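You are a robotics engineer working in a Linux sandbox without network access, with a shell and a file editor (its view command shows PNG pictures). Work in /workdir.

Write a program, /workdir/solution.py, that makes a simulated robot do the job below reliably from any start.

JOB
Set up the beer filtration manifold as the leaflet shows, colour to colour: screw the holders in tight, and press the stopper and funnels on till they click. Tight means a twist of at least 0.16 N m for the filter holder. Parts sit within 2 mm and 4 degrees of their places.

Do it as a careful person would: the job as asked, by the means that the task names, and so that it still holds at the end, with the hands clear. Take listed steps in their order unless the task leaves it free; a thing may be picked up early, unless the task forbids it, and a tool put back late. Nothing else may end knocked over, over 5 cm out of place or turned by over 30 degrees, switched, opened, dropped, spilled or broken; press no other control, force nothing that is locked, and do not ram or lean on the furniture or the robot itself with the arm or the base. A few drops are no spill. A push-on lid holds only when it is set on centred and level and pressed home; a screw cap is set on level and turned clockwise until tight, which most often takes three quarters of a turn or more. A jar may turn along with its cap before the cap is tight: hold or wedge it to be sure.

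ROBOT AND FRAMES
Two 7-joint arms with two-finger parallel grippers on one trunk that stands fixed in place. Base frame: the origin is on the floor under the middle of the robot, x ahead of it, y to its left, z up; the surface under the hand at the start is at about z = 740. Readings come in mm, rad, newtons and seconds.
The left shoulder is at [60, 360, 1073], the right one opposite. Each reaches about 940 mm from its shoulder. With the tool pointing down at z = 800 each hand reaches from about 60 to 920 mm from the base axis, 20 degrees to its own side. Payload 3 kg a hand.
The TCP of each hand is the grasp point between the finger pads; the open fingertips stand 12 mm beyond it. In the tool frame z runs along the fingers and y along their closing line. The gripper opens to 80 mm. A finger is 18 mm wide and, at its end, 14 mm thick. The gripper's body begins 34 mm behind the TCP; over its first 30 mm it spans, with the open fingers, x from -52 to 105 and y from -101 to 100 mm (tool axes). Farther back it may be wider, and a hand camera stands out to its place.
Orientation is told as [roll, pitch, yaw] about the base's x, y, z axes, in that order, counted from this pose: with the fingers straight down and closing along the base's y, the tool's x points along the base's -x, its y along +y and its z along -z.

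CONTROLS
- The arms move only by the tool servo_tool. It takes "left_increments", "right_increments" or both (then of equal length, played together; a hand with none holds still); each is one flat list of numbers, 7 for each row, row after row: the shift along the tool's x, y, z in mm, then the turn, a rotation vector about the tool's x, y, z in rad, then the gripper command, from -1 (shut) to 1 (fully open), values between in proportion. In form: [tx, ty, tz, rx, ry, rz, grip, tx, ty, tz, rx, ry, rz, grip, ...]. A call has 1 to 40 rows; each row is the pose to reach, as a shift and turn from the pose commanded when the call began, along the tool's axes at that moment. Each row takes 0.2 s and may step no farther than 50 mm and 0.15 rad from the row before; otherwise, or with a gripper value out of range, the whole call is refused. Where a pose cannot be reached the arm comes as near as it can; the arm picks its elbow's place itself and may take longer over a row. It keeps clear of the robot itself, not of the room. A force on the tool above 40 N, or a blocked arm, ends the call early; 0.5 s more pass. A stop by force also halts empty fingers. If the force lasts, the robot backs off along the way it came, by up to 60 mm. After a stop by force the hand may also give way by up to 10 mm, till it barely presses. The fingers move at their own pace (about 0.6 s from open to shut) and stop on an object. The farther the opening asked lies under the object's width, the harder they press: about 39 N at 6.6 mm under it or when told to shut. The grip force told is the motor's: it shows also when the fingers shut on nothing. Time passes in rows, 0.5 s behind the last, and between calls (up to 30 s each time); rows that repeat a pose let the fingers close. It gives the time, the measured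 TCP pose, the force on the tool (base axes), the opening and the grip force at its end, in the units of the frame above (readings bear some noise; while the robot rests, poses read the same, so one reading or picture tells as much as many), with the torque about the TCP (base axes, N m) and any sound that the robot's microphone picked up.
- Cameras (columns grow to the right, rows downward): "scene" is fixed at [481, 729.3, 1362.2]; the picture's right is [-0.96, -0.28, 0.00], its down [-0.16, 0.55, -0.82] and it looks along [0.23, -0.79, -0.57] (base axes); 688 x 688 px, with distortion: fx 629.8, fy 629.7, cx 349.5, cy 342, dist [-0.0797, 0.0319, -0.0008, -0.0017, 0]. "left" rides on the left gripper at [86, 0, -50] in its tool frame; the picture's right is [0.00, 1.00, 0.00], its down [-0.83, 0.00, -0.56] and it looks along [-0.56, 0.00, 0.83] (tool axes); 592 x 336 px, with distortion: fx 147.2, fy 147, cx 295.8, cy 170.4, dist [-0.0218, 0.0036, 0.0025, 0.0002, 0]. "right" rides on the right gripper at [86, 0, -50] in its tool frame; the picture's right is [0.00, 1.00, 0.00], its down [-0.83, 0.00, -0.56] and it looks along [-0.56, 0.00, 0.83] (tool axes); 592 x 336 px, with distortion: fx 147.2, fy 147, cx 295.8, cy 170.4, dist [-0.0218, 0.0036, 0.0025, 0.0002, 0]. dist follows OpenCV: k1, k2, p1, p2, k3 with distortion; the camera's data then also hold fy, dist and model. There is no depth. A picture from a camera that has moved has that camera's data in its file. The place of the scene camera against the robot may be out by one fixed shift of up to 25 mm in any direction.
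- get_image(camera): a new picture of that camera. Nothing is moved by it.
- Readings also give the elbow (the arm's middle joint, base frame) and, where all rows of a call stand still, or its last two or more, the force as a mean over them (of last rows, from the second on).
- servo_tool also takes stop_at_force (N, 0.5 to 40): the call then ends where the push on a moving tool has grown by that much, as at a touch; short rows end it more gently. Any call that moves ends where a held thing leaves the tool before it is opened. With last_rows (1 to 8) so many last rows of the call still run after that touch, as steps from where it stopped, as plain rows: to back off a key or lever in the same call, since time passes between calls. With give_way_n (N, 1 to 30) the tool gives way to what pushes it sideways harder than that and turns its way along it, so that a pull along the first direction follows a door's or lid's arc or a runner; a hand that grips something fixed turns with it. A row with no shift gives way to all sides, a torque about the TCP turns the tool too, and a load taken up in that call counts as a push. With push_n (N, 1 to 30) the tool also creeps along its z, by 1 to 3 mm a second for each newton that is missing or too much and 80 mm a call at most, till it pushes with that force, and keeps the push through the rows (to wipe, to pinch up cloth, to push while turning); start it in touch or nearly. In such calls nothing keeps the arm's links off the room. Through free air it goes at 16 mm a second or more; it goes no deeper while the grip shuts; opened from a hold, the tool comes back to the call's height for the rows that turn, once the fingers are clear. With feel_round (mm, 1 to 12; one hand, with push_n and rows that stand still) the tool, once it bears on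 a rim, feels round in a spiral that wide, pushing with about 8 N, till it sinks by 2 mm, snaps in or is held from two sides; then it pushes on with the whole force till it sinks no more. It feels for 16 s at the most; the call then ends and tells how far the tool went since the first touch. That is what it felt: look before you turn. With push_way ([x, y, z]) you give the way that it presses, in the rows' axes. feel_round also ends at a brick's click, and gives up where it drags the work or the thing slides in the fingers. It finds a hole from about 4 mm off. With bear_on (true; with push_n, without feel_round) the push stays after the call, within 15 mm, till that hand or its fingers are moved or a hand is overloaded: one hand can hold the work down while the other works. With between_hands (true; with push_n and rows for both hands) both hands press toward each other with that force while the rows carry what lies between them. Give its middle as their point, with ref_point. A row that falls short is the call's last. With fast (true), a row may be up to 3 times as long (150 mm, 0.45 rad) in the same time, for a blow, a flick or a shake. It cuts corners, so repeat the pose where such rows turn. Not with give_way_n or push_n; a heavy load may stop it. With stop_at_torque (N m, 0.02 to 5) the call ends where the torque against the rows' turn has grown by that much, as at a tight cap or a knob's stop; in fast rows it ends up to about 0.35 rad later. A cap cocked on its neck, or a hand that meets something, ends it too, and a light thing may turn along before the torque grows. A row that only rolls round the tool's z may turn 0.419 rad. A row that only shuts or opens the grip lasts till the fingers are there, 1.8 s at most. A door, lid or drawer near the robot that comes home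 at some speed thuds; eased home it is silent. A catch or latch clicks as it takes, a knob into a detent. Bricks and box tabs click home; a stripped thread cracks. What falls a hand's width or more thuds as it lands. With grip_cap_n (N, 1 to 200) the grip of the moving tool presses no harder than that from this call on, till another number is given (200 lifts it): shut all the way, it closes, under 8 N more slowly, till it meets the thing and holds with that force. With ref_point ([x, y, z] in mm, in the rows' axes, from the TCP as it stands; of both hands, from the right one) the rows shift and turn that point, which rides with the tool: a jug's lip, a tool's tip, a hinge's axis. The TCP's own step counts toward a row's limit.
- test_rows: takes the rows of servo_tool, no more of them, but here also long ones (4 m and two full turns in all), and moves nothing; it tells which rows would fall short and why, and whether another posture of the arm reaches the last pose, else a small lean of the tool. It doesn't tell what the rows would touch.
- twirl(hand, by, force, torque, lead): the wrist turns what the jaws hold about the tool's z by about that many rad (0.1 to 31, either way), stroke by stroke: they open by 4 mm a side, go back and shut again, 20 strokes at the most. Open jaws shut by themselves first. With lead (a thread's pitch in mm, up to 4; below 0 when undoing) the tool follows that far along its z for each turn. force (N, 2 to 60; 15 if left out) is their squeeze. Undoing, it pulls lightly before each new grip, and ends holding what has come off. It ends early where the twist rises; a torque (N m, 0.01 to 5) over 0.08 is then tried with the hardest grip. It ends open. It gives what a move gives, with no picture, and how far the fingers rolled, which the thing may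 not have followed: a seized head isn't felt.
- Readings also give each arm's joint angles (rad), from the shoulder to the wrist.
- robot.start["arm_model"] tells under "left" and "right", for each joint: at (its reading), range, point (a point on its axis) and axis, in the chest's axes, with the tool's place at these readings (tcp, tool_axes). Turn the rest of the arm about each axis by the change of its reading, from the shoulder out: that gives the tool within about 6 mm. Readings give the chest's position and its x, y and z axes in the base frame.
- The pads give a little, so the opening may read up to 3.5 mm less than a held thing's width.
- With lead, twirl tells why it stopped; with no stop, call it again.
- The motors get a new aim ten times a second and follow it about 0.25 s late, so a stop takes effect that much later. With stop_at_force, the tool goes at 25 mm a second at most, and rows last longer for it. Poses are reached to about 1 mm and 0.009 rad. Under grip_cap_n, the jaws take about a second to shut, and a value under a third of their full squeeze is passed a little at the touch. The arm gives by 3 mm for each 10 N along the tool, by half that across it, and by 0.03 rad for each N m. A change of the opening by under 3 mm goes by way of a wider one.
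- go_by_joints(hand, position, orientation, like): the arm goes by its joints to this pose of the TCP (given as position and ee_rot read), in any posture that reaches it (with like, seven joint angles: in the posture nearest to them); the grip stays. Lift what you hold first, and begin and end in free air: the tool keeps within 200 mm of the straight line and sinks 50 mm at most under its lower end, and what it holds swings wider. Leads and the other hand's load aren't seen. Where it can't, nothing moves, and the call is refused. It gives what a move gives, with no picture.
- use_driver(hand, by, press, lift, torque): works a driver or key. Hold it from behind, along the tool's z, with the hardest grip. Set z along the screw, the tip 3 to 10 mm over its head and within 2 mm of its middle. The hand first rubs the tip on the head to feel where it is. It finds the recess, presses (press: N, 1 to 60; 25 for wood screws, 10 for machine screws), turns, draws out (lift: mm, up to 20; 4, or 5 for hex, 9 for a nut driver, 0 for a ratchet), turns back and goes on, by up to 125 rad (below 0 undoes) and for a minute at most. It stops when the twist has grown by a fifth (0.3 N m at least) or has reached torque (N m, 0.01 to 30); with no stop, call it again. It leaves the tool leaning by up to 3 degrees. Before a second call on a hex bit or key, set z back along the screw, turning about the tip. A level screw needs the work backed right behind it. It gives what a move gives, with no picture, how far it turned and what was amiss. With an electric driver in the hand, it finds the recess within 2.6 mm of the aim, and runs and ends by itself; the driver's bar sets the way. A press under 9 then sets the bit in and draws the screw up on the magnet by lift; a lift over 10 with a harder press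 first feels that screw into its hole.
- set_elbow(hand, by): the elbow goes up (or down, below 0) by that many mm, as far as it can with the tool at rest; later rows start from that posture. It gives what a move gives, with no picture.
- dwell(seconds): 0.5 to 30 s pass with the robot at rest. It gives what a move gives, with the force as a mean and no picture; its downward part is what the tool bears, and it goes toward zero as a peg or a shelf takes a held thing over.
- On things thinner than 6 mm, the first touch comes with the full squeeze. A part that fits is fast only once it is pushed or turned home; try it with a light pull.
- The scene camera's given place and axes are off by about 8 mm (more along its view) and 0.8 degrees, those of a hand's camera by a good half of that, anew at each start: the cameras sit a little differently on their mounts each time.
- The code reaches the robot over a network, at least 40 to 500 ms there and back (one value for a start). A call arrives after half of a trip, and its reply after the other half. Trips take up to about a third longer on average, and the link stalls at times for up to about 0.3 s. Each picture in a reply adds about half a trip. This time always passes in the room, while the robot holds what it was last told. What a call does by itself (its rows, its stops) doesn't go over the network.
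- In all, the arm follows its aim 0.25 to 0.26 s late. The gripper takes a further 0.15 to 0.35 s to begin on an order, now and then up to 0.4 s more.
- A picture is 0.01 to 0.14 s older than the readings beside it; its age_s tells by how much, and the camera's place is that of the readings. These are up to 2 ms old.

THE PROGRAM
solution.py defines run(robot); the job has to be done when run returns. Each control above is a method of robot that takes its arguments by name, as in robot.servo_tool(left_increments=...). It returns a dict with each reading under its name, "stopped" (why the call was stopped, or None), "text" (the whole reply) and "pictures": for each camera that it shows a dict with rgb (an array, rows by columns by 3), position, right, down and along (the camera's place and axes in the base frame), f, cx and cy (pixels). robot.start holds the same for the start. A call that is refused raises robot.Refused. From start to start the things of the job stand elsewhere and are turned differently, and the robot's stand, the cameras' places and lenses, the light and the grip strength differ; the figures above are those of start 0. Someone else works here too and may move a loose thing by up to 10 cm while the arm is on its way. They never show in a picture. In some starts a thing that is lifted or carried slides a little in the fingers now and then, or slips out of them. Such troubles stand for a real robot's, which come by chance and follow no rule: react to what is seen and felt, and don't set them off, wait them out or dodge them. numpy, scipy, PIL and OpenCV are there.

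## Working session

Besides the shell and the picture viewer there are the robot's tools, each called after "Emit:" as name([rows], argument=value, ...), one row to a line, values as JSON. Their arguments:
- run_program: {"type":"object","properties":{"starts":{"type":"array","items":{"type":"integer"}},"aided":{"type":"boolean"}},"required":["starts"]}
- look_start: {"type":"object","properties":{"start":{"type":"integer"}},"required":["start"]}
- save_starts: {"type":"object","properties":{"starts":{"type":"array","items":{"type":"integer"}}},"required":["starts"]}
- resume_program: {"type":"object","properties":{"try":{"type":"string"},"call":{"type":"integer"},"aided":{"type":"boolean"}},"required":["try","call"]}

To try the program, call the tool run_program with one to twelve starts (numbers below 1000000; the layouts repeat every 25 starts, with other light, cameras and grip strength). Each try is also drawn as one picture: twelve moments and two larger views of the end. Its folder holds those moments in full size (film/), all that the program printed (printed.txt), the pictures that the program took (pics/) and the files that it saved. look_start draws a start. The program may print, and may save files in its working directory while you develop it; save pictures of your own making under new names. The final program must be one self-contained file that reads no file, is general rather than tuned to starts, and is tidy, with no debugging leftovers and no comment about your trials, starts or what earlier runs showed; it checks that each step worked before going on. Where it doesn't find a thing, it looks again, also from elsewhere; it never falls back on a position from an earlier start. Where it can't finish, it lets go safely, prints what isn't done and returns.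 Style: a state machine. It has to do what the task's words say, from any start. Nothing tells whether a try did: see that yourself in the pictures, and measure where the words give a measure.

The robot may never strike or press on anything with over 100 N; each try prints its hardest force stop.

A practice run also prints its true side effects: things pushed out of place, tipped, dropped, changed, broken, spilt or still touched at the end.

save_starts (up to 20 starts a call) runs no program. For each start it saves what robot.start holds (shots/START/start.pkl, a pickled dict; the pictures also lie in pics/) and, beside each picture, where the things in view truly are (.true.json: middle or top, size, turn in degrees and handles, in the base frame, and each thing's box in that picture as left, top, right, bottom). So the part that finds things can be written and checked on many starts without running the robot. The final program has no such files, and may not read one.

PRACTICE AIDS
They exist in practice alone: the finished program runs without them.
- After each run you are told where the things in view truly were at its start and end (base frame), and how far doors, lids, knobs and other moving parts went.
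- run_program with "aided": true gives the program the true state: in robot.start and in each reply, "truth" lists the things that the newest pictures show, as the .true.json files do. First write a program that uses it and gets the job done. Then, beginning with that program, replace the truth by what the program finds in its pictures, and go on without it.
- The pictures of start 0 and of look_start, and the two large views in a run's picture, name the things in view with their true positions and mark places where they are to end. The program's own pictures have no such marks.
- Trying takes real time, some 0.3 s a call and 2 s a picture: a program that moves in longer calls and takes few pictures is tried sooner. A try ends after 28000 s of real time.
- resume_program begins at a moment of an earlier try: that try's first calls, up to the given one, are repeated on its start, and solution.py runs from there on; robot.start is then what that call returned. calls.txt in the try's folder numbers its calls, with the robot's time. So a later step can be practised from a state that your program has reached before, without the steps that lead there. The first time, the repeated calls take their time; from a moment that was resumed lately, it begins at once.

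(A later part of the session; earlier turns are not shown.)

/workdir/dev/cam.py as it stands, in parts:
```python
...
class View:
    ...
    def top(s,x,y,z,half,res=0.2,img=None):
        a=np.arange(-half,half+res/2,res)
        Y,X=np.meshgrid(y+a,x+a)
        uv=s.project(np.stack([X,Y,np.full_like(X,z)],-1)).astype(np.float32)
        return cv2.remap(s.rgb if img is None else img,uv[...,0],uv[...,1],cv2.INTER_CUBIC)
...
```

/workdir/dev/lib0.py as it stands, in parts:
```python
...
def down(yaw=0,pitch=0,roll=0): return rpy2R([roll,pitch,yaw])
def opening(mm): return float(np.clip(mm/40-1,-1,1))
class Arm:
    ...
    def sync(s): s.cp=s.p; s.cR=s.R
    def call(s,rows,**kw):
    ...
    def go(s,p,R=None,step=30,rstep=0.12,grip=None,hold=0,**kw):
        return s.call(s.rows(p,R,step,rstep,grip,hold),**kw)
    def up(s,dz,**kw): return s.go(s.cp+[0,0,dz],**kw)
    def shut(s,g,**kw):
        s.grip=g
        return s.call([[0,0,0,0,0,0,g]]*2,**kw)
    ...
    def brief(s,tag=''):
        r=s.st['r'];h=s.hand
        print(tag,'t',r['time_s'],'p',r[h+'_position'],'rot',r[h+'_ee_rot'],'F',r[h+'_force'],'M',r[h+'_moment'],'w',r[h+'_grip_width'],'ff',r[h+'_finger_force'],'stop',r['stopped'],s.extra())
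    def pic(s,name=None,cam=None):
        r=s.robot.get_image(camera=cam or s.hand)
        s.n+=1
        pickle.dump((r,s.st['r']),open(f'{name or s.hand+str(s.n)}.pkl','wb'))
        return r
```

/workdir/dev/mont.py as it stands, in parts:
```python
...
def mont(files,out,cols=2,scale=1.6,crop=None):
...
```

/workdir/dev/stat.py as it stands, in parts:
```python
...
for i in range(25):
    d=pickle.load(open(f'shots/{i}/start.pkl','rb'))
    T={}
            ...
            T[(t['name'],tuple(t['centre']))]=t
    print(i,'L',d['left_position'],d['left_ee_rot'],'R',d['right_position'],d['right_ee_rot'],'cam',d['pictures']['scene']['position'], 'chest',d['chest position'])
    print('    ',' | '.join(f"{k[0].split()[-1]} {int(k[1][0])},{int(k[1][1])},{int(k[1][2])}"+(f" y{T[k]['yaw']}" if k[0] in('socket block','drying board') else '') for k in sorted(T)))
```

View /workdir/dev/a.png

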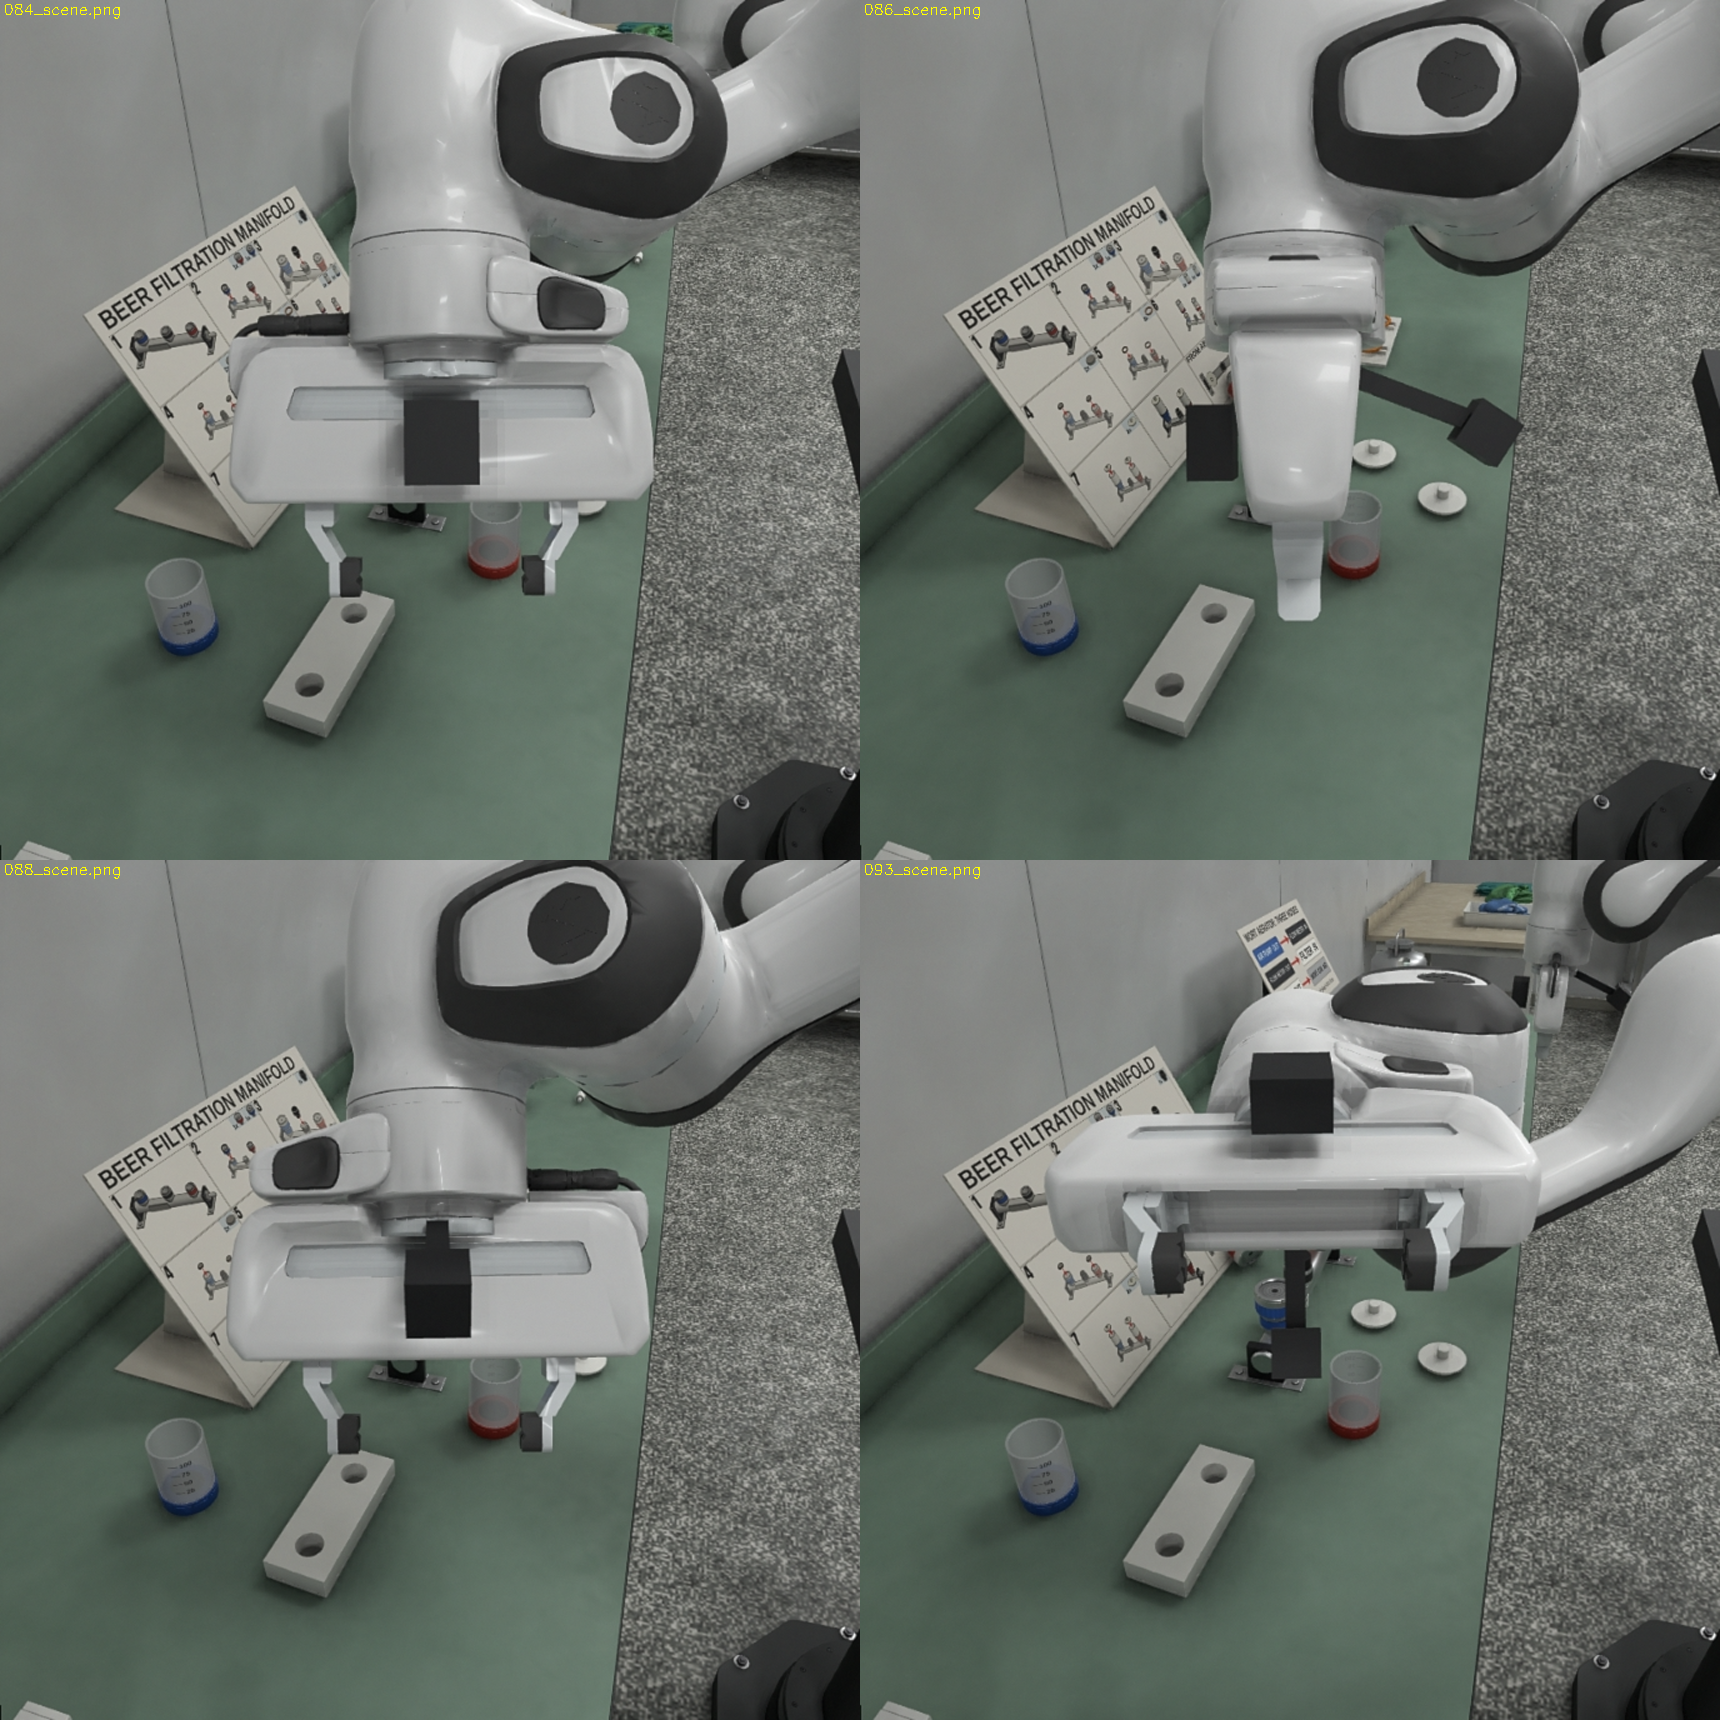

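View /workdir/dev/b.png

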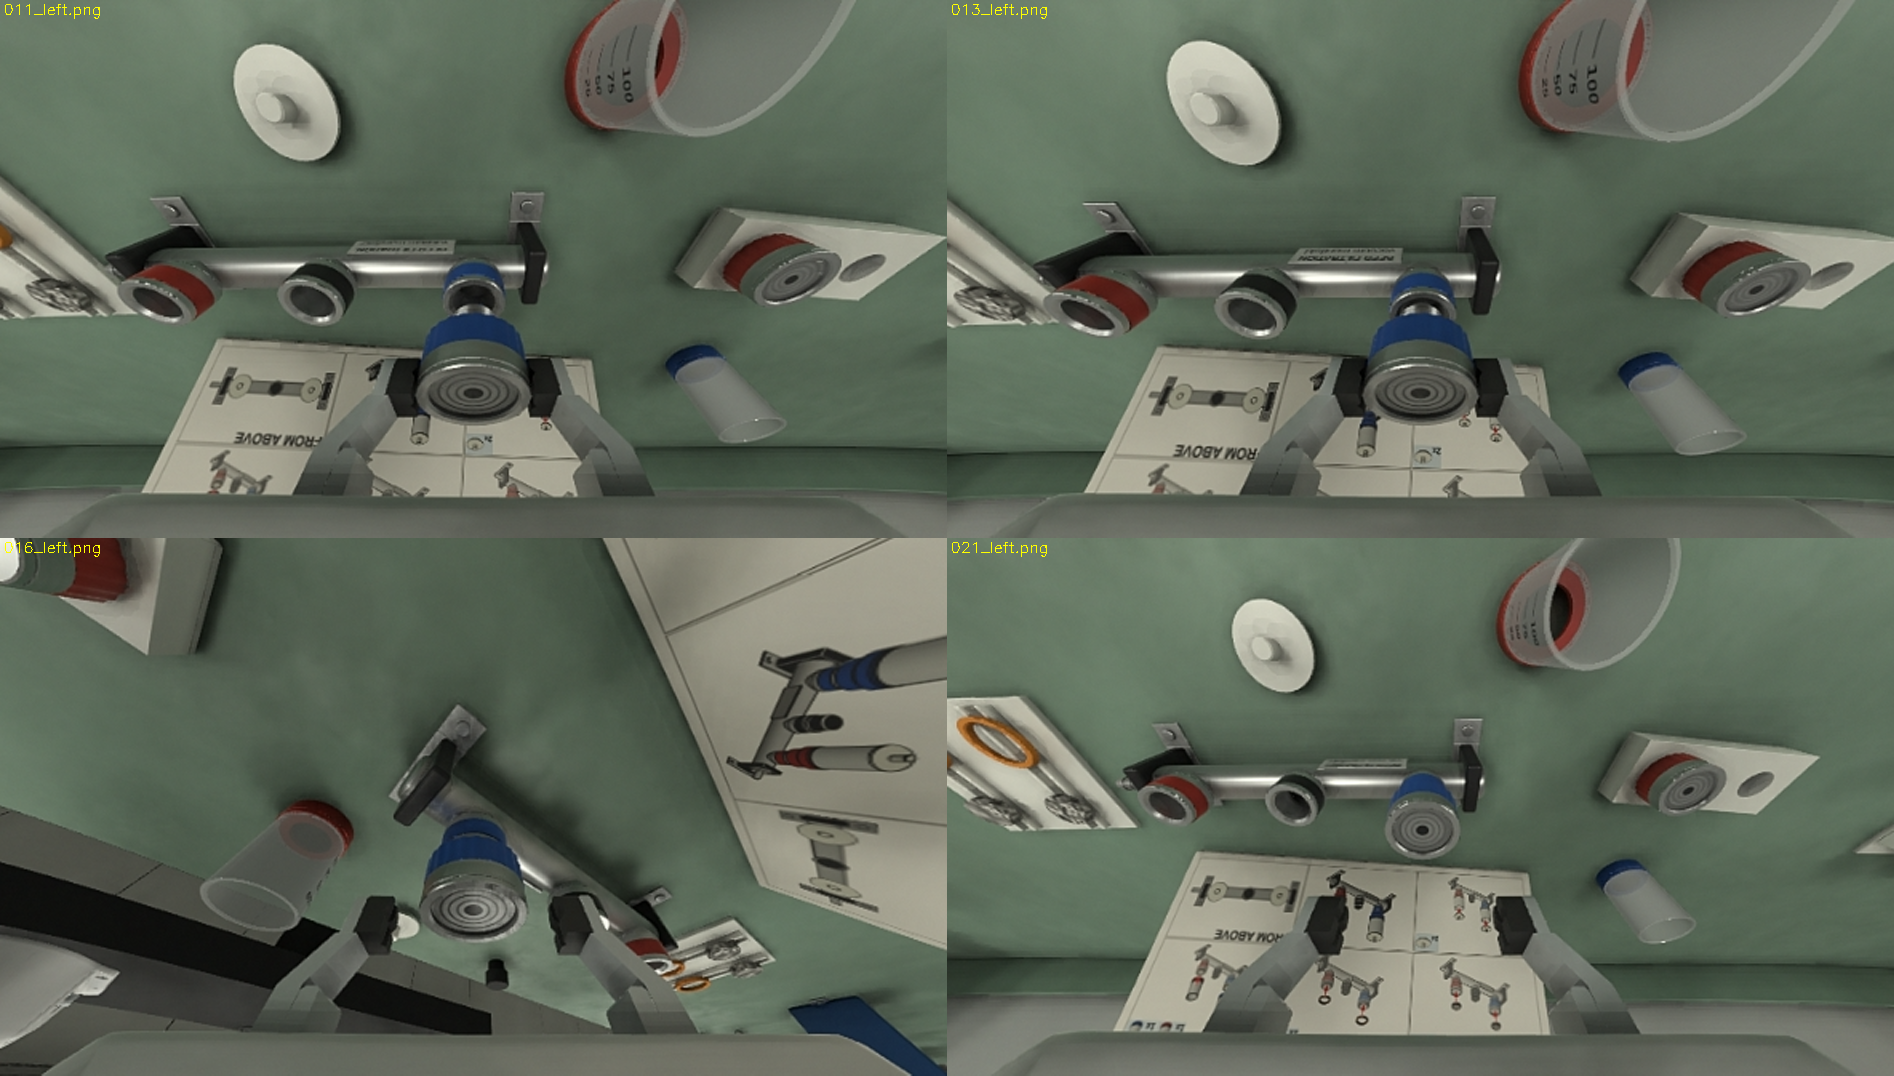

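```bash
cd /workdir; head -14 runs/008_start0/calls.txt; cat dev/lib0.py > solution.py; cat >> solution.py <<'E'
def truth(robot,A,names,near=(710,35)):
    r=robot.get_image(camera=A.hand)
    for t in r['truth']:
        if t['name'] in names and np.hypot(t['centre'][0]-near[0],t['centre'][1]-near[1])<60: print('   T',t)
def run(robot):
    st={'r':robot.start}
    L=Arm(robot,'left',st); Rr=Arm(robot,'right',st)
    L.go([709.5,34.7,842]); 
    r=robot.twirl(hand='left',by=12,force=20,torque=0.22,lead=3); st['r']=r; L.sync(); L.grip=opening(r['left_grip_width']); L.brief('twirl')
    truth(robot,L,['filter holder'])
    L.go([709.5,34.7,838],down(0.5))
    L.shut(-1); L.brief('shut')
    for k in range(6):
        L.call([[0,0,0,0,0,0.012,-1]]*3); L.brief('turn')
        if abs(st['r']['left_moment'][2])>0.25: break
    L.shut(opening(66)); L.up(60); L.go([760,35,880],down(0)); L.pic('h1'); L.go([770,35,870]); L.pic('h2')
    L.go([600,300,950],down(0))
    port=np.array([711,36.4])
    for name,p,w,z in [('sintered disc',[749,-334.6,768],50,845),('gasket ring',[679,-336.6,766],60,848)]:
        Rr.go([*p[:2],900],down(0),grip=opening(w)); Rr.go([*p[:2],800],hold=1)
        Rr.go(p,step=10,stop_at_force=4); Rr.brief(name+' down')
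        Rr.shut(-1,grip_cap_n=12); Rr.brief('shut')
        Rr.pic(name[:3]+'0')
        Rr.go([*p[:2],900],step=15); Rr.brief('up')
        Rr.go([*port,900]); Rr.go([*port,868],hold=2); Rr.pic(name[:3]+'1')
        truth(robot,Rr,[name])
        Rr.go([*port,z],step=1,stop_at_force=2); Rr.brief('in')
        truth(robot,Rr,[name])
        Rr.shut(opening(w)); Rr.brief('open')
        Rr.up(30); truth(robot,Rr,[name]); Rr.go([760,36,875]); Rr.pic(name[:3]+'2'); Rr.up(40)
    Rr.go([500,-300,1000])
    p=[598,114.7,812]; port=np.array([709.3,34.7])
    L.go([*p[:2],900],down(0),grip=1)
    L.go(p,step=15,stop_at_force=10); L.brief('down')
    L.shut(-1,grip_cap_n=200); L.brief('shut')
    L.go([*p[:2],950],step=15); L.go([*port,950]); L.go([*port,925],hold=2); L.pic('fun1')
    L.go([*port,895],step=1.5,stop_at_force=4); L.brief('in'); truth(robot,L,['filter funnel'])
    for k in range(16):
        L.up(-1.5); L.brief('press')
        if L.st['r']['left_force'][2]>28 or 'snap' in L.st['r']['text']: break
    truth(robot,L,['filter funnel','gasket ring','sintered disc'])
    L.shut(1); L.up(50); truth(robot,L,['filter funnel'])
    p=[518,-6.3,767]
    L.go([*p[:2],950],down(0),grip=opening(35))
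    L.go([*p[:2],800]); L.go(p,step=15,stop_at_force=10); L.brief('down')
    L.shut(-1,grip_cap_n=200); L.brief('shut')
    L.go([*p[:2],960],step=20); L.go([*port,960]); L.go([*port,945],hold=2); L.pic('lid1')
    L.go([*port,915],step=1.5,stop_at_force=4); L.brief('in'); truth(robot,L,['funnel lid'])
    for k in range(6):
        L.up(-1.5); L.brief('press')
        if L.st['r']['left_force'][2]>10 or 'snap' in L.st['r']['text']: break
    L.shut(opening(40)); L.up(40); truth(robot,L,['funnel lid','filter funnel'])
E
```

```text
1 2.2 s servo_tool
2 5.5 s servo_tool
3 10.5 s servo_tool
4 12.5 s servo_tool
5 14.8 s servo_tool
6 17.6 s servo_tool
7 18.7 s servo_tool
8 18.8 s get_image
9 20.9 s servo_tool
10 21.0 s get_image
11 76.8 s twirl
12 76.9 s get_image
13 78.0 s servo_tool
14 79.1 s servo_tool
```

Emit:
resume_program(try="008_start0", call=11, aided=true)

```text
start 0: the program crashed; ended at 128 s after 29 calls; force stops 2, the hardest at 55 N; side effects: filt frit0 is still touched; picture: runs/009_start0/film.png
truly, at the start (base frame, mm): sintered disc middle [748.0, -336.0, 757.0], turned -89.0 degrees; gasket ring middle [678.0, -338.0, 755.0], turned -89.0 degrees; funnel lid middle [615.0, -72.0, 752.0], turned -107.0 degrees; sintered disc middle [749.0, -420.0, 757.0], turned -89.0 degrees; gasket ring middle [679.0, -422.0, 755.0], turned -89.0 degrees; funnel lid middle [519.0, -6.0, 752.0], turned 151.0 degrees; filter holder middle [717.0, 335.0, 769.0], turned -95.0 degrees; filter funnel middle [865.0, 295.0, 779.0], turned -142.0 degrees; filter holder middle [709.0, 245.0, 769.0], turned -95.0 degrees; filter funnel middle [599.0, 115.0, 779.0], turned 15.0 degrees; rubber stopper middle [513.0, -175.0, 755.0],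 turned 64.0 degrees; drying board middle [713.0, -379.0, 746.0], turned -89.0 degrees; socket block middle [713.0, 290.0, 752.0], turned -95.0 degrees
truly, at the end (base frame, mm): sintered disc middle [737.0, -118.0, 881.0], turned -92.0 degrees; gasket ring middle [678.0, -338.0, 755.0], turned -89.0 degrees; funnel lid middle [615.0, -72.0, 752.0], turned -107.0 degrees; sintered disc middle [749.0, -420.0, 757.0], turned -89.0 degrees; gasket ring middle [679.0, -422.0, 755.0], turned -89.0 degrees; funnel lid middle [519.0, -6.0, 752.0], turned 151.0 degrees; filter holder middle [710.0, 35.0, 817.0], turned 26.0 degrees; filter funnel middle [865.0, 295.0, 779.0], turned -142.0 degrees; filter holder middle [709.0, 245.0, 769.0], turned -95.0 degrees; filter funnel middle [599.0, 115.0, 779.0], turned 15.0 degrees; manifold leaflet middle [934.0, -47.0, 873.0], turned -95.0 degrees; socket block middle [713.0, 290.0, 752.0], turned -95.0 degrees; drying board middle [713.0, -379.0, 746.0], turned -89.0 degrees
: [0.35, -0.01, -0.09]']
turn t 101.0 p [709.9, 36.1, 841.0] rot [-0.006, -0.005, 1.639] F [8.5, -8.1, -0.1] M [0.0, -0.01, 0.17] w 45.4 ff 39.0 stop None ['left_mean force: [7.86, -5.25, -0.01]', 'right_mean force: [-0.08, -0.06, 0.01]']
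turn t 102.2 p [709.8, 36.1, 841.0] rot [-0.007, -0.003, 1.637] F [13.0, -9.7, -0.6] M [-0.02, -0.19, 0.13] w 45.4 ff 39.0 stop None ['left_mean force: [11.88, -7.28, -0.29]', 'right_mean force: [0.17, -0.25, -0.05]']
turn t 103.5 p [709.9, 36.2, 840.9] rot [-0.009, 0.0, 1.636] F [9.3, -12.0, -0.2] M [-0.15, -0.19, 0.07] w 45.4 ff 38.4 stop None ['left_mean force: [10.28, -11.21, 0.11]', 'right_mean force: [-0.38, -0.08, -0.27]']
turn t 104.7 p [709.8, 36.3, 840.9] rot [-0.012, 0.0, 1.63] F [13.2, -15.7, 0.0] M [-0.16, 0.37, 0.2] w 45.4 ff 38.5 stop None ['left_mean force: [12.24, -15.4, -0.19]', 'right_mean force: [0.28, -0.2, -0.04]']
   deviation [-2.9  4.4  1.8] [ 0.005 -0.006  0.057]
   deviation [-52.8   5.6  22.4] [-0.005 -0.017  1.629]
   deviation [-61.8   5.6  32.1] [0. 0. 0.]
   deviation [ 108.1 -259.4  -48. ] [-0.003 -0.018  1.629]
sintered disc down t 117.7 p [749.8, -334.3, 768.3] rot [0.0, 0.0, 0.0] F [0.1, 0.7, -0.4] M [0.01, 0.01, -0.01] w 49.9 ff 0.0 stop None []
shut t 120.1 p [749.7, -334.3, 768.3] rot [0.0, 0.0, 0.0] F [-0.5, 0.8, -1.4] M [-0.07, -0.01, 0.02] w 33.7 ff 10.6 stop None ['left_mean force: [-0.01, -0.13, 0.05]', 'right_mean force: [-0.01, -0.18, 0.01]']
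up t 122.8 p [748.7, -334.6, 899.3] rot [0.0, 0.0, 0.0] F [0.1, -1.0, -0.9] M [0.01, -0.02, 0.01] w 33.7 ff 10.3 stop None []
Traceback (most recent call last):
  File "solution.py", line 76, in run
    Rr.go([*port,z],step=1,stop_at_force=2); Rr.brief('in')
    ~~~~~^^^^^^^^^^^^^^^^^^^^^^^^^^^^^^^^^^
  File "solution.py", line 34, in go
    return s.call(s.rows(p,R,step,rstep,grip,hold),**kw)
           ~~~~~~^^^^^^^^^^^^^^^^^^^^^^^^^^^^^^^^^^^^^^^
  File "solution.py", line 16, in call
    r=s.robot.servo_tool(**{s.hand+'_increments':[float(v) for row in rows for v in row]},**kw)
Refused: increments must be a list of 7 to 280 entries
```

```bash
cd /workdir; d=$(ls -d runs/* | tail -1); echo $d; sed -e 's/stopped in row \([0-9]*\) (.... *t* hand): the force on the tool changed by as much as was asked; the commanded pose now lies on the row.s line, as far along as the tool got/TOUCH\1/g' $d/printed.txt | cut -c1-420
```

```text
runs/009_start0
twirl t 92.9 p [709.9, 34.9, 841.7] rot [-0.003, -0.007, 2.194] F [0.9, 0.1, 0.5] M [0.02, 0.05, -0.02] w 69.3 ff 0.0 stop the twist at the wrist rose to the torque asked for ['left_mean force: [0.24, -0.12, -0.1]', 'right_mean force: [0.11, -0.18, -0.05]', 'fingers rolled: 1.1', 'strokes: 3', 'stopped: the twist at the wrist rose to the torque asked for']
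   T {'name': 'filter holder', 'centre': [710.0, 35.0, 817.0], 'size': [46.0, 46.0, 46.0], 'yaw': 26.0, 'tilt': 0, 'foot_top_z': [794.0, 840.0]}
shut t 97.3 p [709.9, 36.0, 841.1] rot [0.0, -0.007, 1.642] F [0.7, -0.2, 0.5] M [-0.02, 0.01, 0.01] w 45.4 ff 38.5 stop None ['left_mean force: [0.11, 0.11, 0.15]', 'right_mean force: [0.14, -0.14, 0.05]']
turn t 98.5 p [709.9, 36.0, 841.1] rot [0.0, -0.005, 1.642] F [1.3, -0.2, 0.4] M [-0.05, 0.02, 0.02] w 45.4 ff 38.5 stop None ['left_mean force: [1.71, -0.2, -0.1]', 'right_mean force: [0.14, 0.23, 0.37]']
turn t 99.8 p [709.9, 36.0, 841.1] rot [-0.004, -0.005, 1.641] F [7.5, -4.9, 0.9] M [-0.05, 0.39, 0.25] w 45.4 ff 39.1 stop None ['left_mean force: [6.32, -3.74, 0.28]', 'right_mean force: [0.35, -0.01, -0.09]']
turn t 101.0 p [709.9, 36.1, 841.0] rot [-0.006, -0.005, 1.639] F [8.5, -8.1, -0.1] M [0.0, -0.01, 0.17] w 45.4 ff 39.0 stop None ['left_mean force: [7.86, -5.25, -0.01]', 'right_mean force: [-0.08, -0.06, 0.01]']
turn t 102.2 p [709.8, 36.1, 841.0] rot [-0.007, -0.003, 1.637] F [13.0, -9.7, -0.6] M [-0.02, -0.19, 0.13] w 45.4 ff 39.0 stop None ['left_mean force: [11.88, -7.28, -0.29]', 'right_mean force: [0.17, -0.25, -0.05]']
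turn t 103.5 p [709.9, 36.2, 840.9] rot [-0.009, 0.0, 1.636] F [9.3, -12.0, -0.2] M [-0.15, -0.19, 0.07] w 45.4 ff 38.4 stop None ['left_mean force: [10.28, -11.21, 0.11]', 'right_mean force: [-0.38, -0.08, -0.27]']
turn t 104.7 p [709.8, 36.3, 840.9] rot [-0.012, 0.0, 1.63] F [13.2, -15.7, 0.0] M [-0.16, 0.37, 0.2] w 45.4 ff 38.5 stop None ['left_mean force: [12.24, -15.4, -0.19]', 'right_mean force: [0.28, -0.2, -0.04]']
   deviation [-2.9  4.4  1.8] [ 0.005 -0.006  0.057]
   deviation [-52.8   5.6  22.4] [-0.005 -0.017  1.629]
   deviation [-61.8   5.6  32.1] [0. 0. 0.]
   deviation [ 108.1 -259.4  -48. ] [-0.003 -0.018  1.629]
sintered disc down t 117.7 p [749.8, -334.3, 768.3] rot [0.0, 0.0, 0.0] F [0.1, 0.7, -0.4] M [0.01, 0.01, -0.01] w 49.9 ff 0.0 stop None []
shut t 120.1 p [749.7, -334.3, 768.3] rot [0.0, 0.0, 0.0] F [-0.5, 0.8, -1.4] M [-0.07, -0.01, 0.02] w 33.7 ff 10.6 stop None ['left_mean force: [-0.01, -0.13, 0.05]', 'right_mean force: [-0.01, -0.18, 0.01]']
up t 122.8 p [748.7, -334.6, 899.3] rot [0.0, 0.0, 0.0] F [0.1, -1.0, -0.9] M [0.01, -0.02, 0.01] w 33.7 ff 10.3 stop None []
Traceback (most recent call last):
  File "solution.py", line 76, in run
    Rr.go([*port,z],step=1,stop_at_force=2); Rr.brief('in')
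    ~~~~~^^^^^^^^^^^^^^^^^^^^^^^^^^^^^^^^^^
  File "solution.py", line 34, in go
    return s.call(s.rows(p,R,step,rstep,grip,hold),**kw)
           ~~~~~~^^^^^^^^^^^^^^^^^^^^^^^^^^^^^^^^^^^^^^^
  File "solution.py", line 16, in call
    r=s.robot.servo_tool(**{s.hand+'_increments':[float(v) for row in rows for v in row]},**kw)
Refused: increments must be a list of 7 to 280 entries
```

```bash
cd /workdir; cat > dev/t2.py <<'E'
import sys; sys.path.insert(0,'dev')
from cam import *; from mont import mont; import pickle
ims=[]
for i in range(25):
    d=pickle.load(open(f'shots/{i}/start.pkl','rb'))
    out=[]
    for h in ('left','right'):
        v=View(d['pictures'][h])
        t=v.top(600,0,740,250,4).reshape(-1,3).astype(float)
        t=t[t.sum(1)>0]
        g=(t[:,1]>1.1*t[:,0])&(t[:,1]>1.03*t[:,2])
        out.append((np.median(t[g],0),round(g.mean(),2)))
    print(i,out)
    v=View(d['pictures']['left'])
    im=v.top(600,50,805,300,2)[60:240,:,::-1].copy()
    cv2.putText(im,str(i),(3,14),0,0.5,(0,255,255),1)
    ims.append(im)
mont(ims,'dev/a.png',5,1.2)
E
python3 dev/t2.py
```

```text
0 [(array([ 96., 114.,  94.]), np.float64(0.64)), (array([ 93., 108.,  95.]), np.float64(0.59))]
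1 [(array([79., 90., 81.]), np.float64(0.59)), (array([ 89., 106.,  97.]), np.float64(0.62))]
2 [(array([84., 94., 78.]), np.float64(0.51)), (array([88., 97., 77.]), np.float64(0.01))]
3 [(array([78., 94., 85.]), np.float64(0.69)), (array([ 92., 107.,  94.]), np.float64(0.67))]
4 [(array([87., 97., 81.]), np.float64(0.54)), (array([80., 89., 74.]), np.float64(0.46))]
5 [(array([ 88., 101.,  88.]), np.float64(0.72)), (array([80., 92., 80.]), np.float64(0.71))]
6 [(array([ 90., 108.,  96.]), np.float64(0.55)), (array([ 96., 112.,  98.]), np.float64(0.47))]
7 [(array([ 92., 104.,  88.]), np.float64(0.6)), (array([78., 94., 83.]), np.float64(0.72))]
8 [(array([ 88., 106.,  97.]), np.float64(0.71)), (array([86., 96., 83.]), np.float64(0.6))]
9 [(array([84., 96., 78.]), np.float64(0.61)), (array([88., 98., 80.]), np.float64(0.41))]
10 [(array([77., 91., 81.]), np.float64(0.75)), (array([81., 93., 80.]), np.float64(0.69))]
11 [(array([71., 85., 78.]), np.float64(0.83)), (array([70., 87., 81.]), np.float64(0.73))]
12 [(array([ 93., 111.,  99.]), np.float64(0.63)), (array([ 95., 114., 102.]), np.float64(0.61))]
13 [(array([ 92., 103.,  84.]), np.float64(0.39)), (array([69., 97., 93.]), np.float64(0.69))]
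14 [(array([83., 97., 84.]), np.float64(0.7)), (array([67., 79., 67.]), np.float64(0.63))]
15 [(array([86., 96., 80.]), np.float64(0.53)), (array([79., 95., 85.]), np.float64(0.73))]
16 [(array([87., 97., 83.]), np.float64(0.52)), (array([82., 98., 86.]), np.float64(0.62))]
17 [(array([68., 81., 72.]), np.float64(0.7)), (array([77., 92., 79.]), np.float64(0.69))]
18 [(array([60., 75., 72.]), np.float64(0.61)), (array([72., 91., 86.]), np.float64(0.67))]
19 [(array([80., 95., 85.]), np.float64(0.7)), (array([ 82., 100.,  90.]), np.float64(0.71))]
20 [(array([73., 86., 72.]), np.float64(0.75)), (array([77., 91., 80.]), np.float64(0.73))]
21 [(array([75., 86., 75.]), np.float64(0.7)), (array([88., 98., 84.]), np.float64(0.5))]
22 [(array([84., 97., 81.]), np.float64(0.62)), (array([70., 80., 66.]), np.float64(0.63))]
23 [(array([ 99., 116., 109.]), np.float64(0.66)), (array([ 83., 102.,  95.]), np.float64(0.61))]
24 [(array([77., 95., 84.]), np.float64(0.72)), (array([70., 82., 72.]), np.float64(0.64))]
```

View /workdir/dev/a.png

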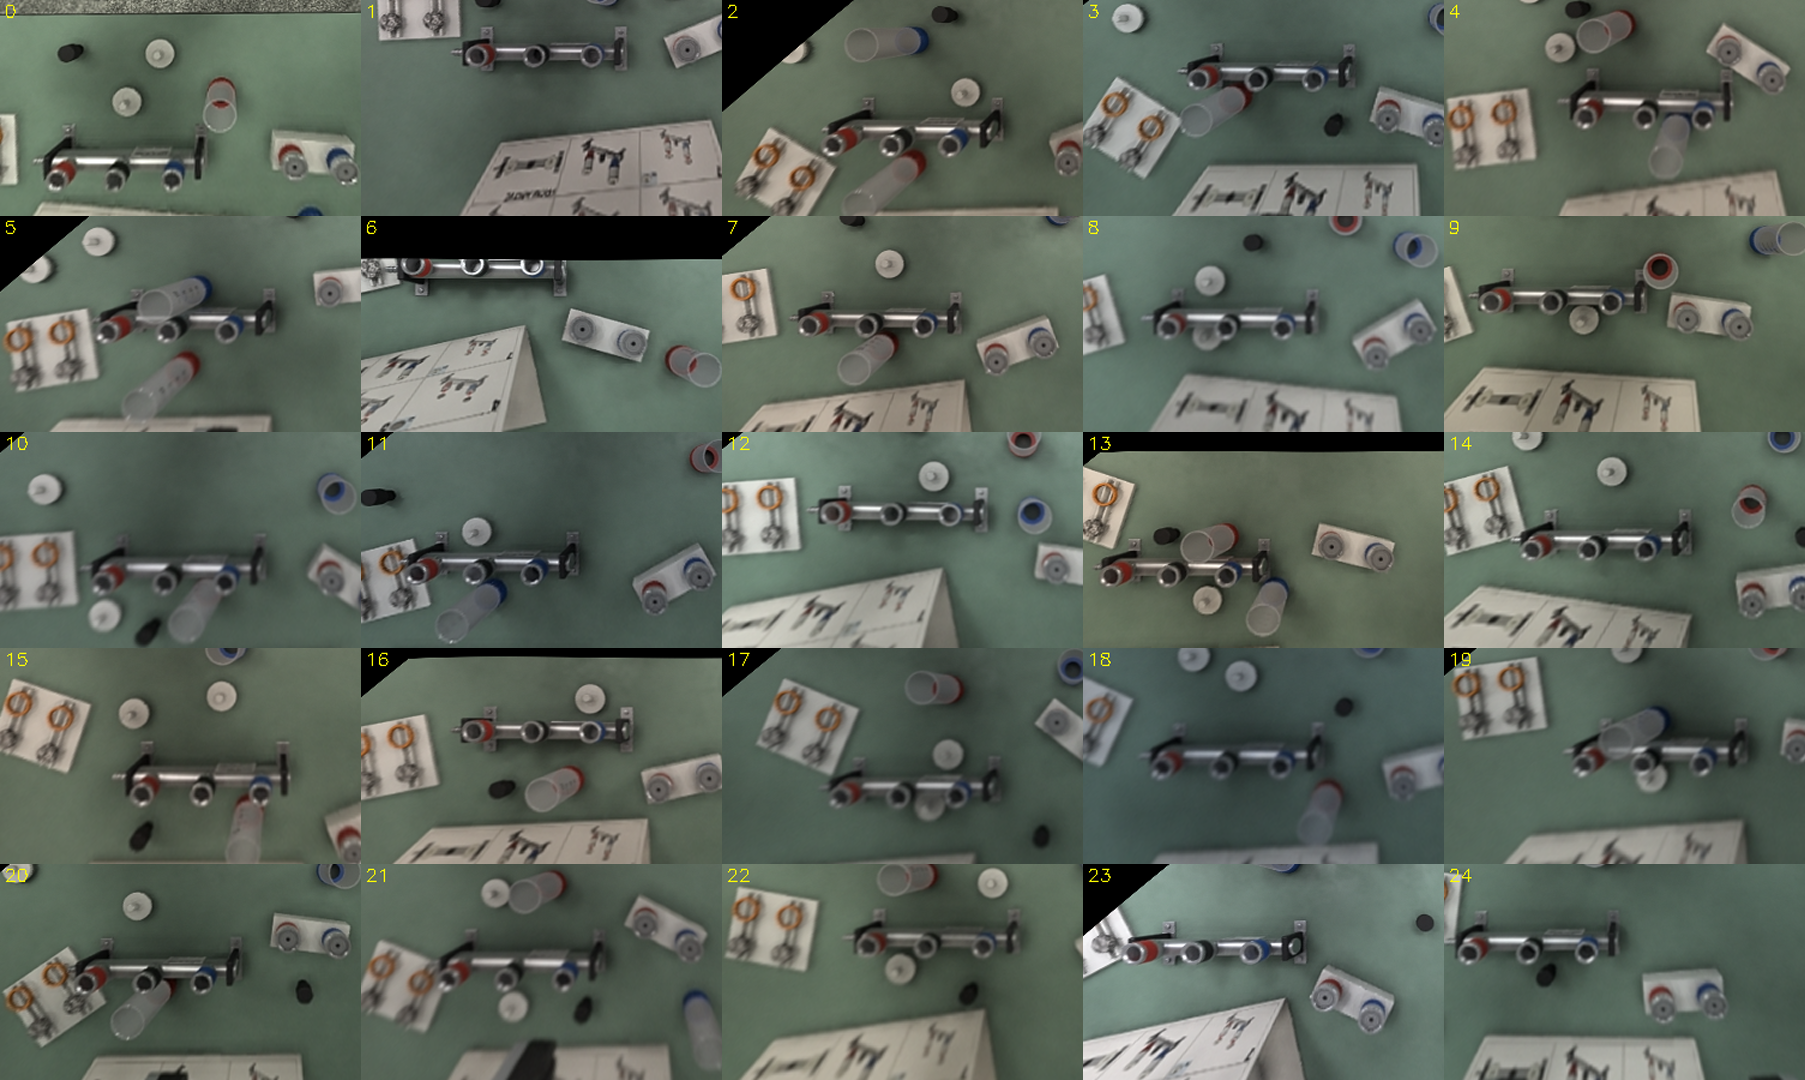

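```bash
cd /workdir; cat > dev/lib1.py <<'E'
import numpy as np, pickle, time, re
from scipy.spatial.transform import Rotation as Rot
R0=np.diag([-1.,1,-1])
def rpy2R(r): return Rot.from_euler('xyz',r).as_matrix()@R0
def opening(mm): return float(np.clip(mm/40-1,-1,1))
class Arm:
    def __init__(s,robot,hand,st):
        s.robot=robot; s.hand=hand; s.st=st; s.sign=1 if hand=='left' else -1
        s.grip=opening(st['r'][hand+'_grip_width']) if st['r'][hand+'_finger_force']<2 else -1; s.n=0; s.sync()
    def read(s,k): return np.array(s.st['r'][s.hand+'_'+k],float)
    @property
    def p(s): return s.read('position')
    @property
    def rpy(s):
        a=s.read('ee_rot'); p=s.p
        est=np.arctan2(p[1]-360*s.sign,p[0]-60)+s.sign*s.read('joint angles')[6]
        a[2]+=2*np.pi*np.round((est-a[2])/(2*np.pi)); return a
    @property
    def R(s): return rpy2R(s.rpy)
    def sync(s): s.cp=s.p; s.ca=s.rpy
    def go(s,p=None,yaw=None,tilt=None,step=30,rstep=0.12,grip=None,hold=0,ease=True,**kw):
        if grip is not None: s.grip=grip
        p=s.cp.copy() if p is None else np.array(p,float)
        a=np.array([0,s.ca[1] if tilt is None else tilt,s.ca[2] if yaw is None else yaw])
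        if yaw is None and tilt is None: a=s.ca.copy()
        m=max(np.linalg.norm(p-s.cp)/step,np.linalg.norm(a-s.ca)/rstep,1e-6)
        if ease and m>2 and 'stop_at_force' not in kw:
            n=int(np.ceil(m))+2; v=np.minimum(1,np.minimum(np.arange(1,n+1),np.arange(n,0,-1))/3); u=np.cumsum(v)/v.sum()
        else:
            n=int(np.ceil(m)); u=np.arange(1,n+1)/n
        u=np.r_[u,np.ones(hold)]
        P=s.cp+u[:,None]*(p-s.cp); A=s.ca+u[:,None]*(a-s.ca)
        for k in range(0,len(u),20 if abs(a-s.ca).max()>2.5 else 40):
            e=k+(20 if abs(a-A[0]).max()>2.3 else 40)
            Rc=rpy2R(s.ca)
            rows=[[*(Rc.T@(q-s.cp)),*Rot.from_matrix(Rc.T@rpy2R(b)).as_rotvec(),s.grip] for q,b in zip(P[k:e],A[k:e])]
            r=s.robot.servo_tool(**{s.hand+'_increments':[float(v) for row in rows for v in row]},**kw)
            s.st['r']=r; s.cp=P[k:e][-1].copy(); s.ca=A[k:e][-1].copy()
            dp=s.p-s.cp; da=s.rpy-s.ca
            if r['stopped'] or 'push_n' in kw or 'give_way_n' in kw or 'out of reach' in r['text']:
                if not kw: print('   !!',s.extra())
                s.sync(); break
            if np.linalg.norm(s.read('force'))<2.5:
                if np.linalg.norm(dp)>3: print('   deviation',dp.round(1),da.round(3))
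                s.cp=s.cp+0.3*dp; s.ca=s.ca+0.3*da
            if e>=len(u): break
        return r
    def up(s,dz,**kw): return s.go(s.cp+[0,0,dz],**kw)
    def shut(s,g,**kw): return s.go(grip=g,hold=1,**kw)
    def twirl(s,**kw):
        r=s.robot.twirl(hand=s.hand,**kw); s.st['r']=r; s.sync(); s.grip=opening(s.read('grip_width')); return r
    def extra(s):
        skip=('time_s','left_','right_','chest','left joints','right joints')
        return [re.sub(r'stopped in row (\d+) .*as much as was asked.*',r'TOUCH\1',l) for l in s.st['r']['text'].split('\n') if not l.startswith(skip) or s.hand+'_mean' in l]
    def brief(s,tag=''):
        r=s.st['r'];h=s.hand
        print(tag,'t',r['time_s'],'p',r[h+'_position'],'rot',s.rpy.round(3),'F',r[h+'_force'],'M',r[h+'_moment'],'w',r[h+'_grip_width'],'ff',r[h+'_finger_force'],s.extra())
    def pic(s,name=None,cam=None):
        r=s.robot.get_image(camera=cam or s.hand)
        s.n+=1
        pickle.dump((r,s.st['r']),open(f'{name or s.hand+str(s.n)}.pkl','wb'))
        return r
def truth(robot,A,names,near=(710,35)):
    r=robot.get_image(camera=A.hand)
    for t in r['truth']:
        if t['name'] in names and np.hypot(t['centre'][0]-near[0],t['centre'][1]-near[1])<60: print('   T',t['name'],t['centre'],'yaw',t['yaw'],'tilt',t['tilt'],t['foot_top_z'])
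E
head -16 runs/009_start0/calls.txt | tail -7; cat dev/lib1.py > solution.py; cat >> solution.py <<'E'
def run(robot):
    st={'r':robot.start}
    L=Arm(robot,'left',st); Rr=Arm(robot,'right',st)
    L.brief('start'); print(st['r']['left_joint angles'])
    L.up(60); L.go([760,35,880],0,0,hold=1); L.pic('h1'); L.go([770,35,870],hold=1); L.pic('h2')
    L.go([550,400,1000],0,0)
    port=np.array([711,36.4])
    for name,p,w,z in [('sintered disc',[749,-334.6,768],50,845),('gasket ring',[679,-336.6,766],60,848)]:
        Rr.go([*p[:2],900],0,0,grip=opening(w)); Rr.go([*p[:2],800],hold=1)
        Rr.go(p,step=10,stop_at_force=4); Rr.brief(name+' down')
        Rr.shut(-1,grip_cap_n=12); Rr.brief('shut')
        Rr.pic(name[:3]+'0')
        Rr.go([*p[:2],900],step=15); Rr.brief('up')
        Rr.go([*port,900],0.5); Rr.go([*port,868],hold=2); Rr.pic(name[:3]+'1')
        truth(robot,Rr,[name])
        Rr.go([*port,z],step=1,stop_at_force=2); Rr.brief('in')
        truth(robot,Rr,[name])
        Rr.shut(opening(w)); Rr.brief('open')
        Rr.up(30); truth(robot,Rr,[name]); Rr.go([740,36,875],0.5,-0.2,hold=1); Rr.pic(name[:3]+'2'); Rr.up(40)
    Rr.go([500,-400,1000],0,0)
    p=[598,114.7,812]; port=np.array([709.3,34.7])
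    L.go([*p[:2],900],0,0,grip=1)
    L.go(p,step=15,stop_at_force=10); L.brief('down')
    L.shut(-1,grip_cap_n=200); L.brief('shut')
    L.go([*p[:2],950],step=15); L.go([*port,950]); L.go([*port,925],hold=2); L.pic('fun1')
    L.go([*port,895],step=1.5,stop_at_force=4); L.brief('in'); truth(robot,L,['filter funnel'])
    for k in range(16):
        L.up(-1.5); L.brief('press')
        if L.st['r']['left_force'][2]>28 or 'snap' in L.st['r']['text']: break
    truth(robot,L,['filter funnel','gasket ring','sintered disc'])
    L.shut(1); L.up(50); truth(robot,L,['filter funnel'])
    p=[518,-6.3,767]
    L.go([*p[:2],950],0,0,grip=opening(35))
    L.go([*p[:2],800]); L.go(p,step=15,stop_at_force=10); L.brief('down')
    L.shut(-1,grip_cap_n=200); L.brief('shut')
    L.go([*p[:2],960],step=20); L.go([*port,960]); L.go([*port,945],hold=2); L.pic('lid1')
    L.go([*port,915],step=1.5,stop_at_force=4); L.brief('in'); truth(robot,L,['funnel lid'])
    for k in range(6):
        L.up(-1.5); L.brief('press')
        if L.st['r']['left_force'][2]>10 or 'snap' in L.st['r']['text']: break
    L.shut(opening(40)); L.up(40); truth(robot,L,['funnel lid','filter funnel'])
E
```

```text
10 20.0 s get_image
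11 75.7 s twirl
12 76.5 s servo_tool
13 92.9 s twirl
14 93.1 s get_image
15 95.3 s servo_tool
16 97.3 s servo_tool
```

Emit:
resume_program(try="009_start0", call=13, aided=true)

```text
start 0: the program ran to its end; ended at 224 s after 83 calls; force stops 0; side effects: none; picture: runs/010_start0/film.png
truly, at the start (base frame, mm): sintered disc middle [748.0, -336.0, 757.0], turned -89.0 degrees; gasket ring middle [678.0, -338.0, 755.0], turned -89.0 degrees; funnel lid middle [615.0, -72.0, 752.0], turned -107.0 degrees; sintered disc middle [749.0, -420.0, 757.0], turned -89.0 degrees; gasket ring middle [679.0, -422.0, 755.0], turned -89.0 degrees; funnel lid middle [519.0, -6.0, 752.0], turned 151.0 degrees; filter holder middle [717.0, 335.0, 769.0], turned -95.0 degrees; filter funnel middle [865.0, 295.0, 779.0], turned -142.0 degrees; filter holder middle [709.0, 245.0, 769.0], turned -95.0 degrees; filter funnel middle [599.0, 115.0, 779.0], turned 15.0 degrees; rubber stopper middle [513.0, -175.0, 755.0], turned 64.0 degrees; drying board middle [713.0, -379.0, 746.0], turned -89.0 degrees; socket block middle [713.0, 290.0, 752.0], turned -95.0 degrees
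truly, at the end (base frame, mm): funnel lid middle [615.0, -72.0, 752.0], turned -107.0 degrees; sintered disc middle [749.0, -420.0, 757.0], turned -89.0 degrees; gasket ring middle [679.0, -422.0, 755.0], turned -89.0 degrees; funnel lid middle [710.0, 34.0, 917.0], turned 151.0 degrees; filter holder middle [710.0, 35.0, 817.0], turned 29.0 degrees; filter funnel middle [865.0, 295.0, 779.0], turned -142.0 degrees; filter holder middle [709.0, 245.0, 769.0], turned -95.0 degrees; filter funnel middle [710.0, 35.0, 872.0], turned 15.0 degrees; rubber stopper middle [513.0, -175.0, 755.0], turned 64.0 degrees; manifold leaflet middle [934.0, -47.0, 873.0], turned -95.0 degrees; socket block middle [713.0, 290.0, 752.0], turned -95.0 degrees; drying board middle [713.0, -379.0, 746.0], turned -89.0 degrees; hose plug middle [506.0, -758.0, 748.0], turned 0.0 degrees
t 189.0 p [710.0, 34.3, 917.3] rot [ 0.005 -0.004  0.004] F [0.7, 0.4, 5.5] M [0.1, -0.15, 0.0] w 51.8 ff 39.1 []
press t 189.9 p [709.9, 34.3, 917.3] rot [ 0.005 -0.004  0.004] F [0.3, 1.0, 4.4] M [0.09, -0.2, 0.01] w 51.8 ff 39.3 []
press t 190.7 p [709.8, 34.3, 913.1] rot [0.005 0.    0.005] F [1.8, 1.4, -0.1] M [0.08, -0.12, -0.01] w 51.8 ff 39.0 []
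press t 191.6 p [710.0, 34.3, 913.0] rot [0.003 0.    0.004] F [0.3, 1.7, 2.1] M [0.1, -0.07, -0.02] w 51.8 ff 39.0 []
press t 192.4 p [710.5, 34.0, 912.4] rot [ 0.009 -0.004  0.005] F [0.9, 1.9, 5.4] M [0.3, -0.12, 0.03] w 51.8 ff 38.7 []
press t 193.3 p [710.4, 34.1, 908.9] rot [ 0.007 -0.002  0.003] F [2.6, 2.2, 1.5] M [0.17, -0.14, -0.03] w 51.8 ff 38.7 []
press t 194.1 p [710.3, 34.4, 908.9] rot [ 0.005 -0.003  0.003] F [2.0, 1.8, 1.3] M [0.08, -0.21, -0.01] w 51.8 ff 38.9 []
press t 195.0 p [711.1, 34.7, 907.7] rot [0.005 0.002 0.005] F [3.1, 2.2, 2.8] M [0.05, 0.01, -0.02] w 51.8 ff 38.6 ['heard: snap']
   T sintered disc [709.0, 35.0, 841.0] yaw -60.0 tilt 0 [837.0, 845.0]
   T gasket ring [709.0, 34.0, 843.0] yaw -61.0 tilt 0 [840.0, 845.0]
   T filter funnel [710.0, 35.0, 872.0] yaw 15.0 tilt 0 [833.0, 911.0]
   deviation [1.5 0.6 2.7] [ 0.     0.005 -0.001]
   T filter funnel [710.0, 35.0, 872.0] yaw 15.0 tilt 0 [833.0, 911.0]
down t 205.4 p [517.9, -5.6, 767.8] rot [-0.003  0.    -0.002] F [0.0, 0.1, 1.1] M [-0.04, 0.01, -0.01] w 34.9 ff 0.1 []
shut t 206.9 p [517.5, -5.4, 766.8] rot [-0.003  0.002  0.   ] F [-0.1, -0.8, -0.5] M [-0.01, 0.0, -0.02] w 12.9 ff 39.5 ['left_mean force: [0.09, 0.35, -0.07]']
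in t 216.9 p [709.2, 34.2, 931.4] rot [-0.003  0.002  0.   ] F [0.1, -0.4, 0.5] M [0.0, -0.04, 0.0] w 12.9 ff 40.0 ['TOUCH12']
   T funnel lid [711.0, 34.0, 917.0] yaw 151.0 tilt 0 [904.0, 929.0]
press t 218.0 p [709.2, 34.1, 931.4] rot [-0.003  0.002  0.   ] F [-0.3, -0.3, 3.1] M [0.03, 0.01, 0.01] w 12.9 ff 38.5 []
press t 218.8 p [709.2, 34.1, 931.4] rot [-0.002  0.002  0.   ] F [-1.0, 0.1, 5.7] M [0.02, 0.05, 0.01] w 12.9 ff 39.3 []
press t 219.7 p [709.3, 34.0, 931.4] rot [-0.002  0.002  0.   ] F [-6.5, 4.1, 7.8] M [0.06, 0.1, 0.04] w 12.9 ff 38.9 []
press t 220.5 p [709.4, 34.1, 931.4] rot [-0.002  0.002  0.   ] F [-6.8, 2.1, 10.6] M [0.09, 0.1, 0.02] w 12.9 ff 38.9 []
   deviation [0. 0. 6.] [0. 0. 0.]
   deviation [ 0.7 -0.6 -3.6] [0.001 0.    0.   ]
   T funnel lid [710.0, 34.0, 917.0] yaw 151.0 tilt 0 [904.0, 929.0]
   T filter funnel [710.0, 35.0, 872.0] yaw 15.0 tilt 0 [833.0, 911.0]
```

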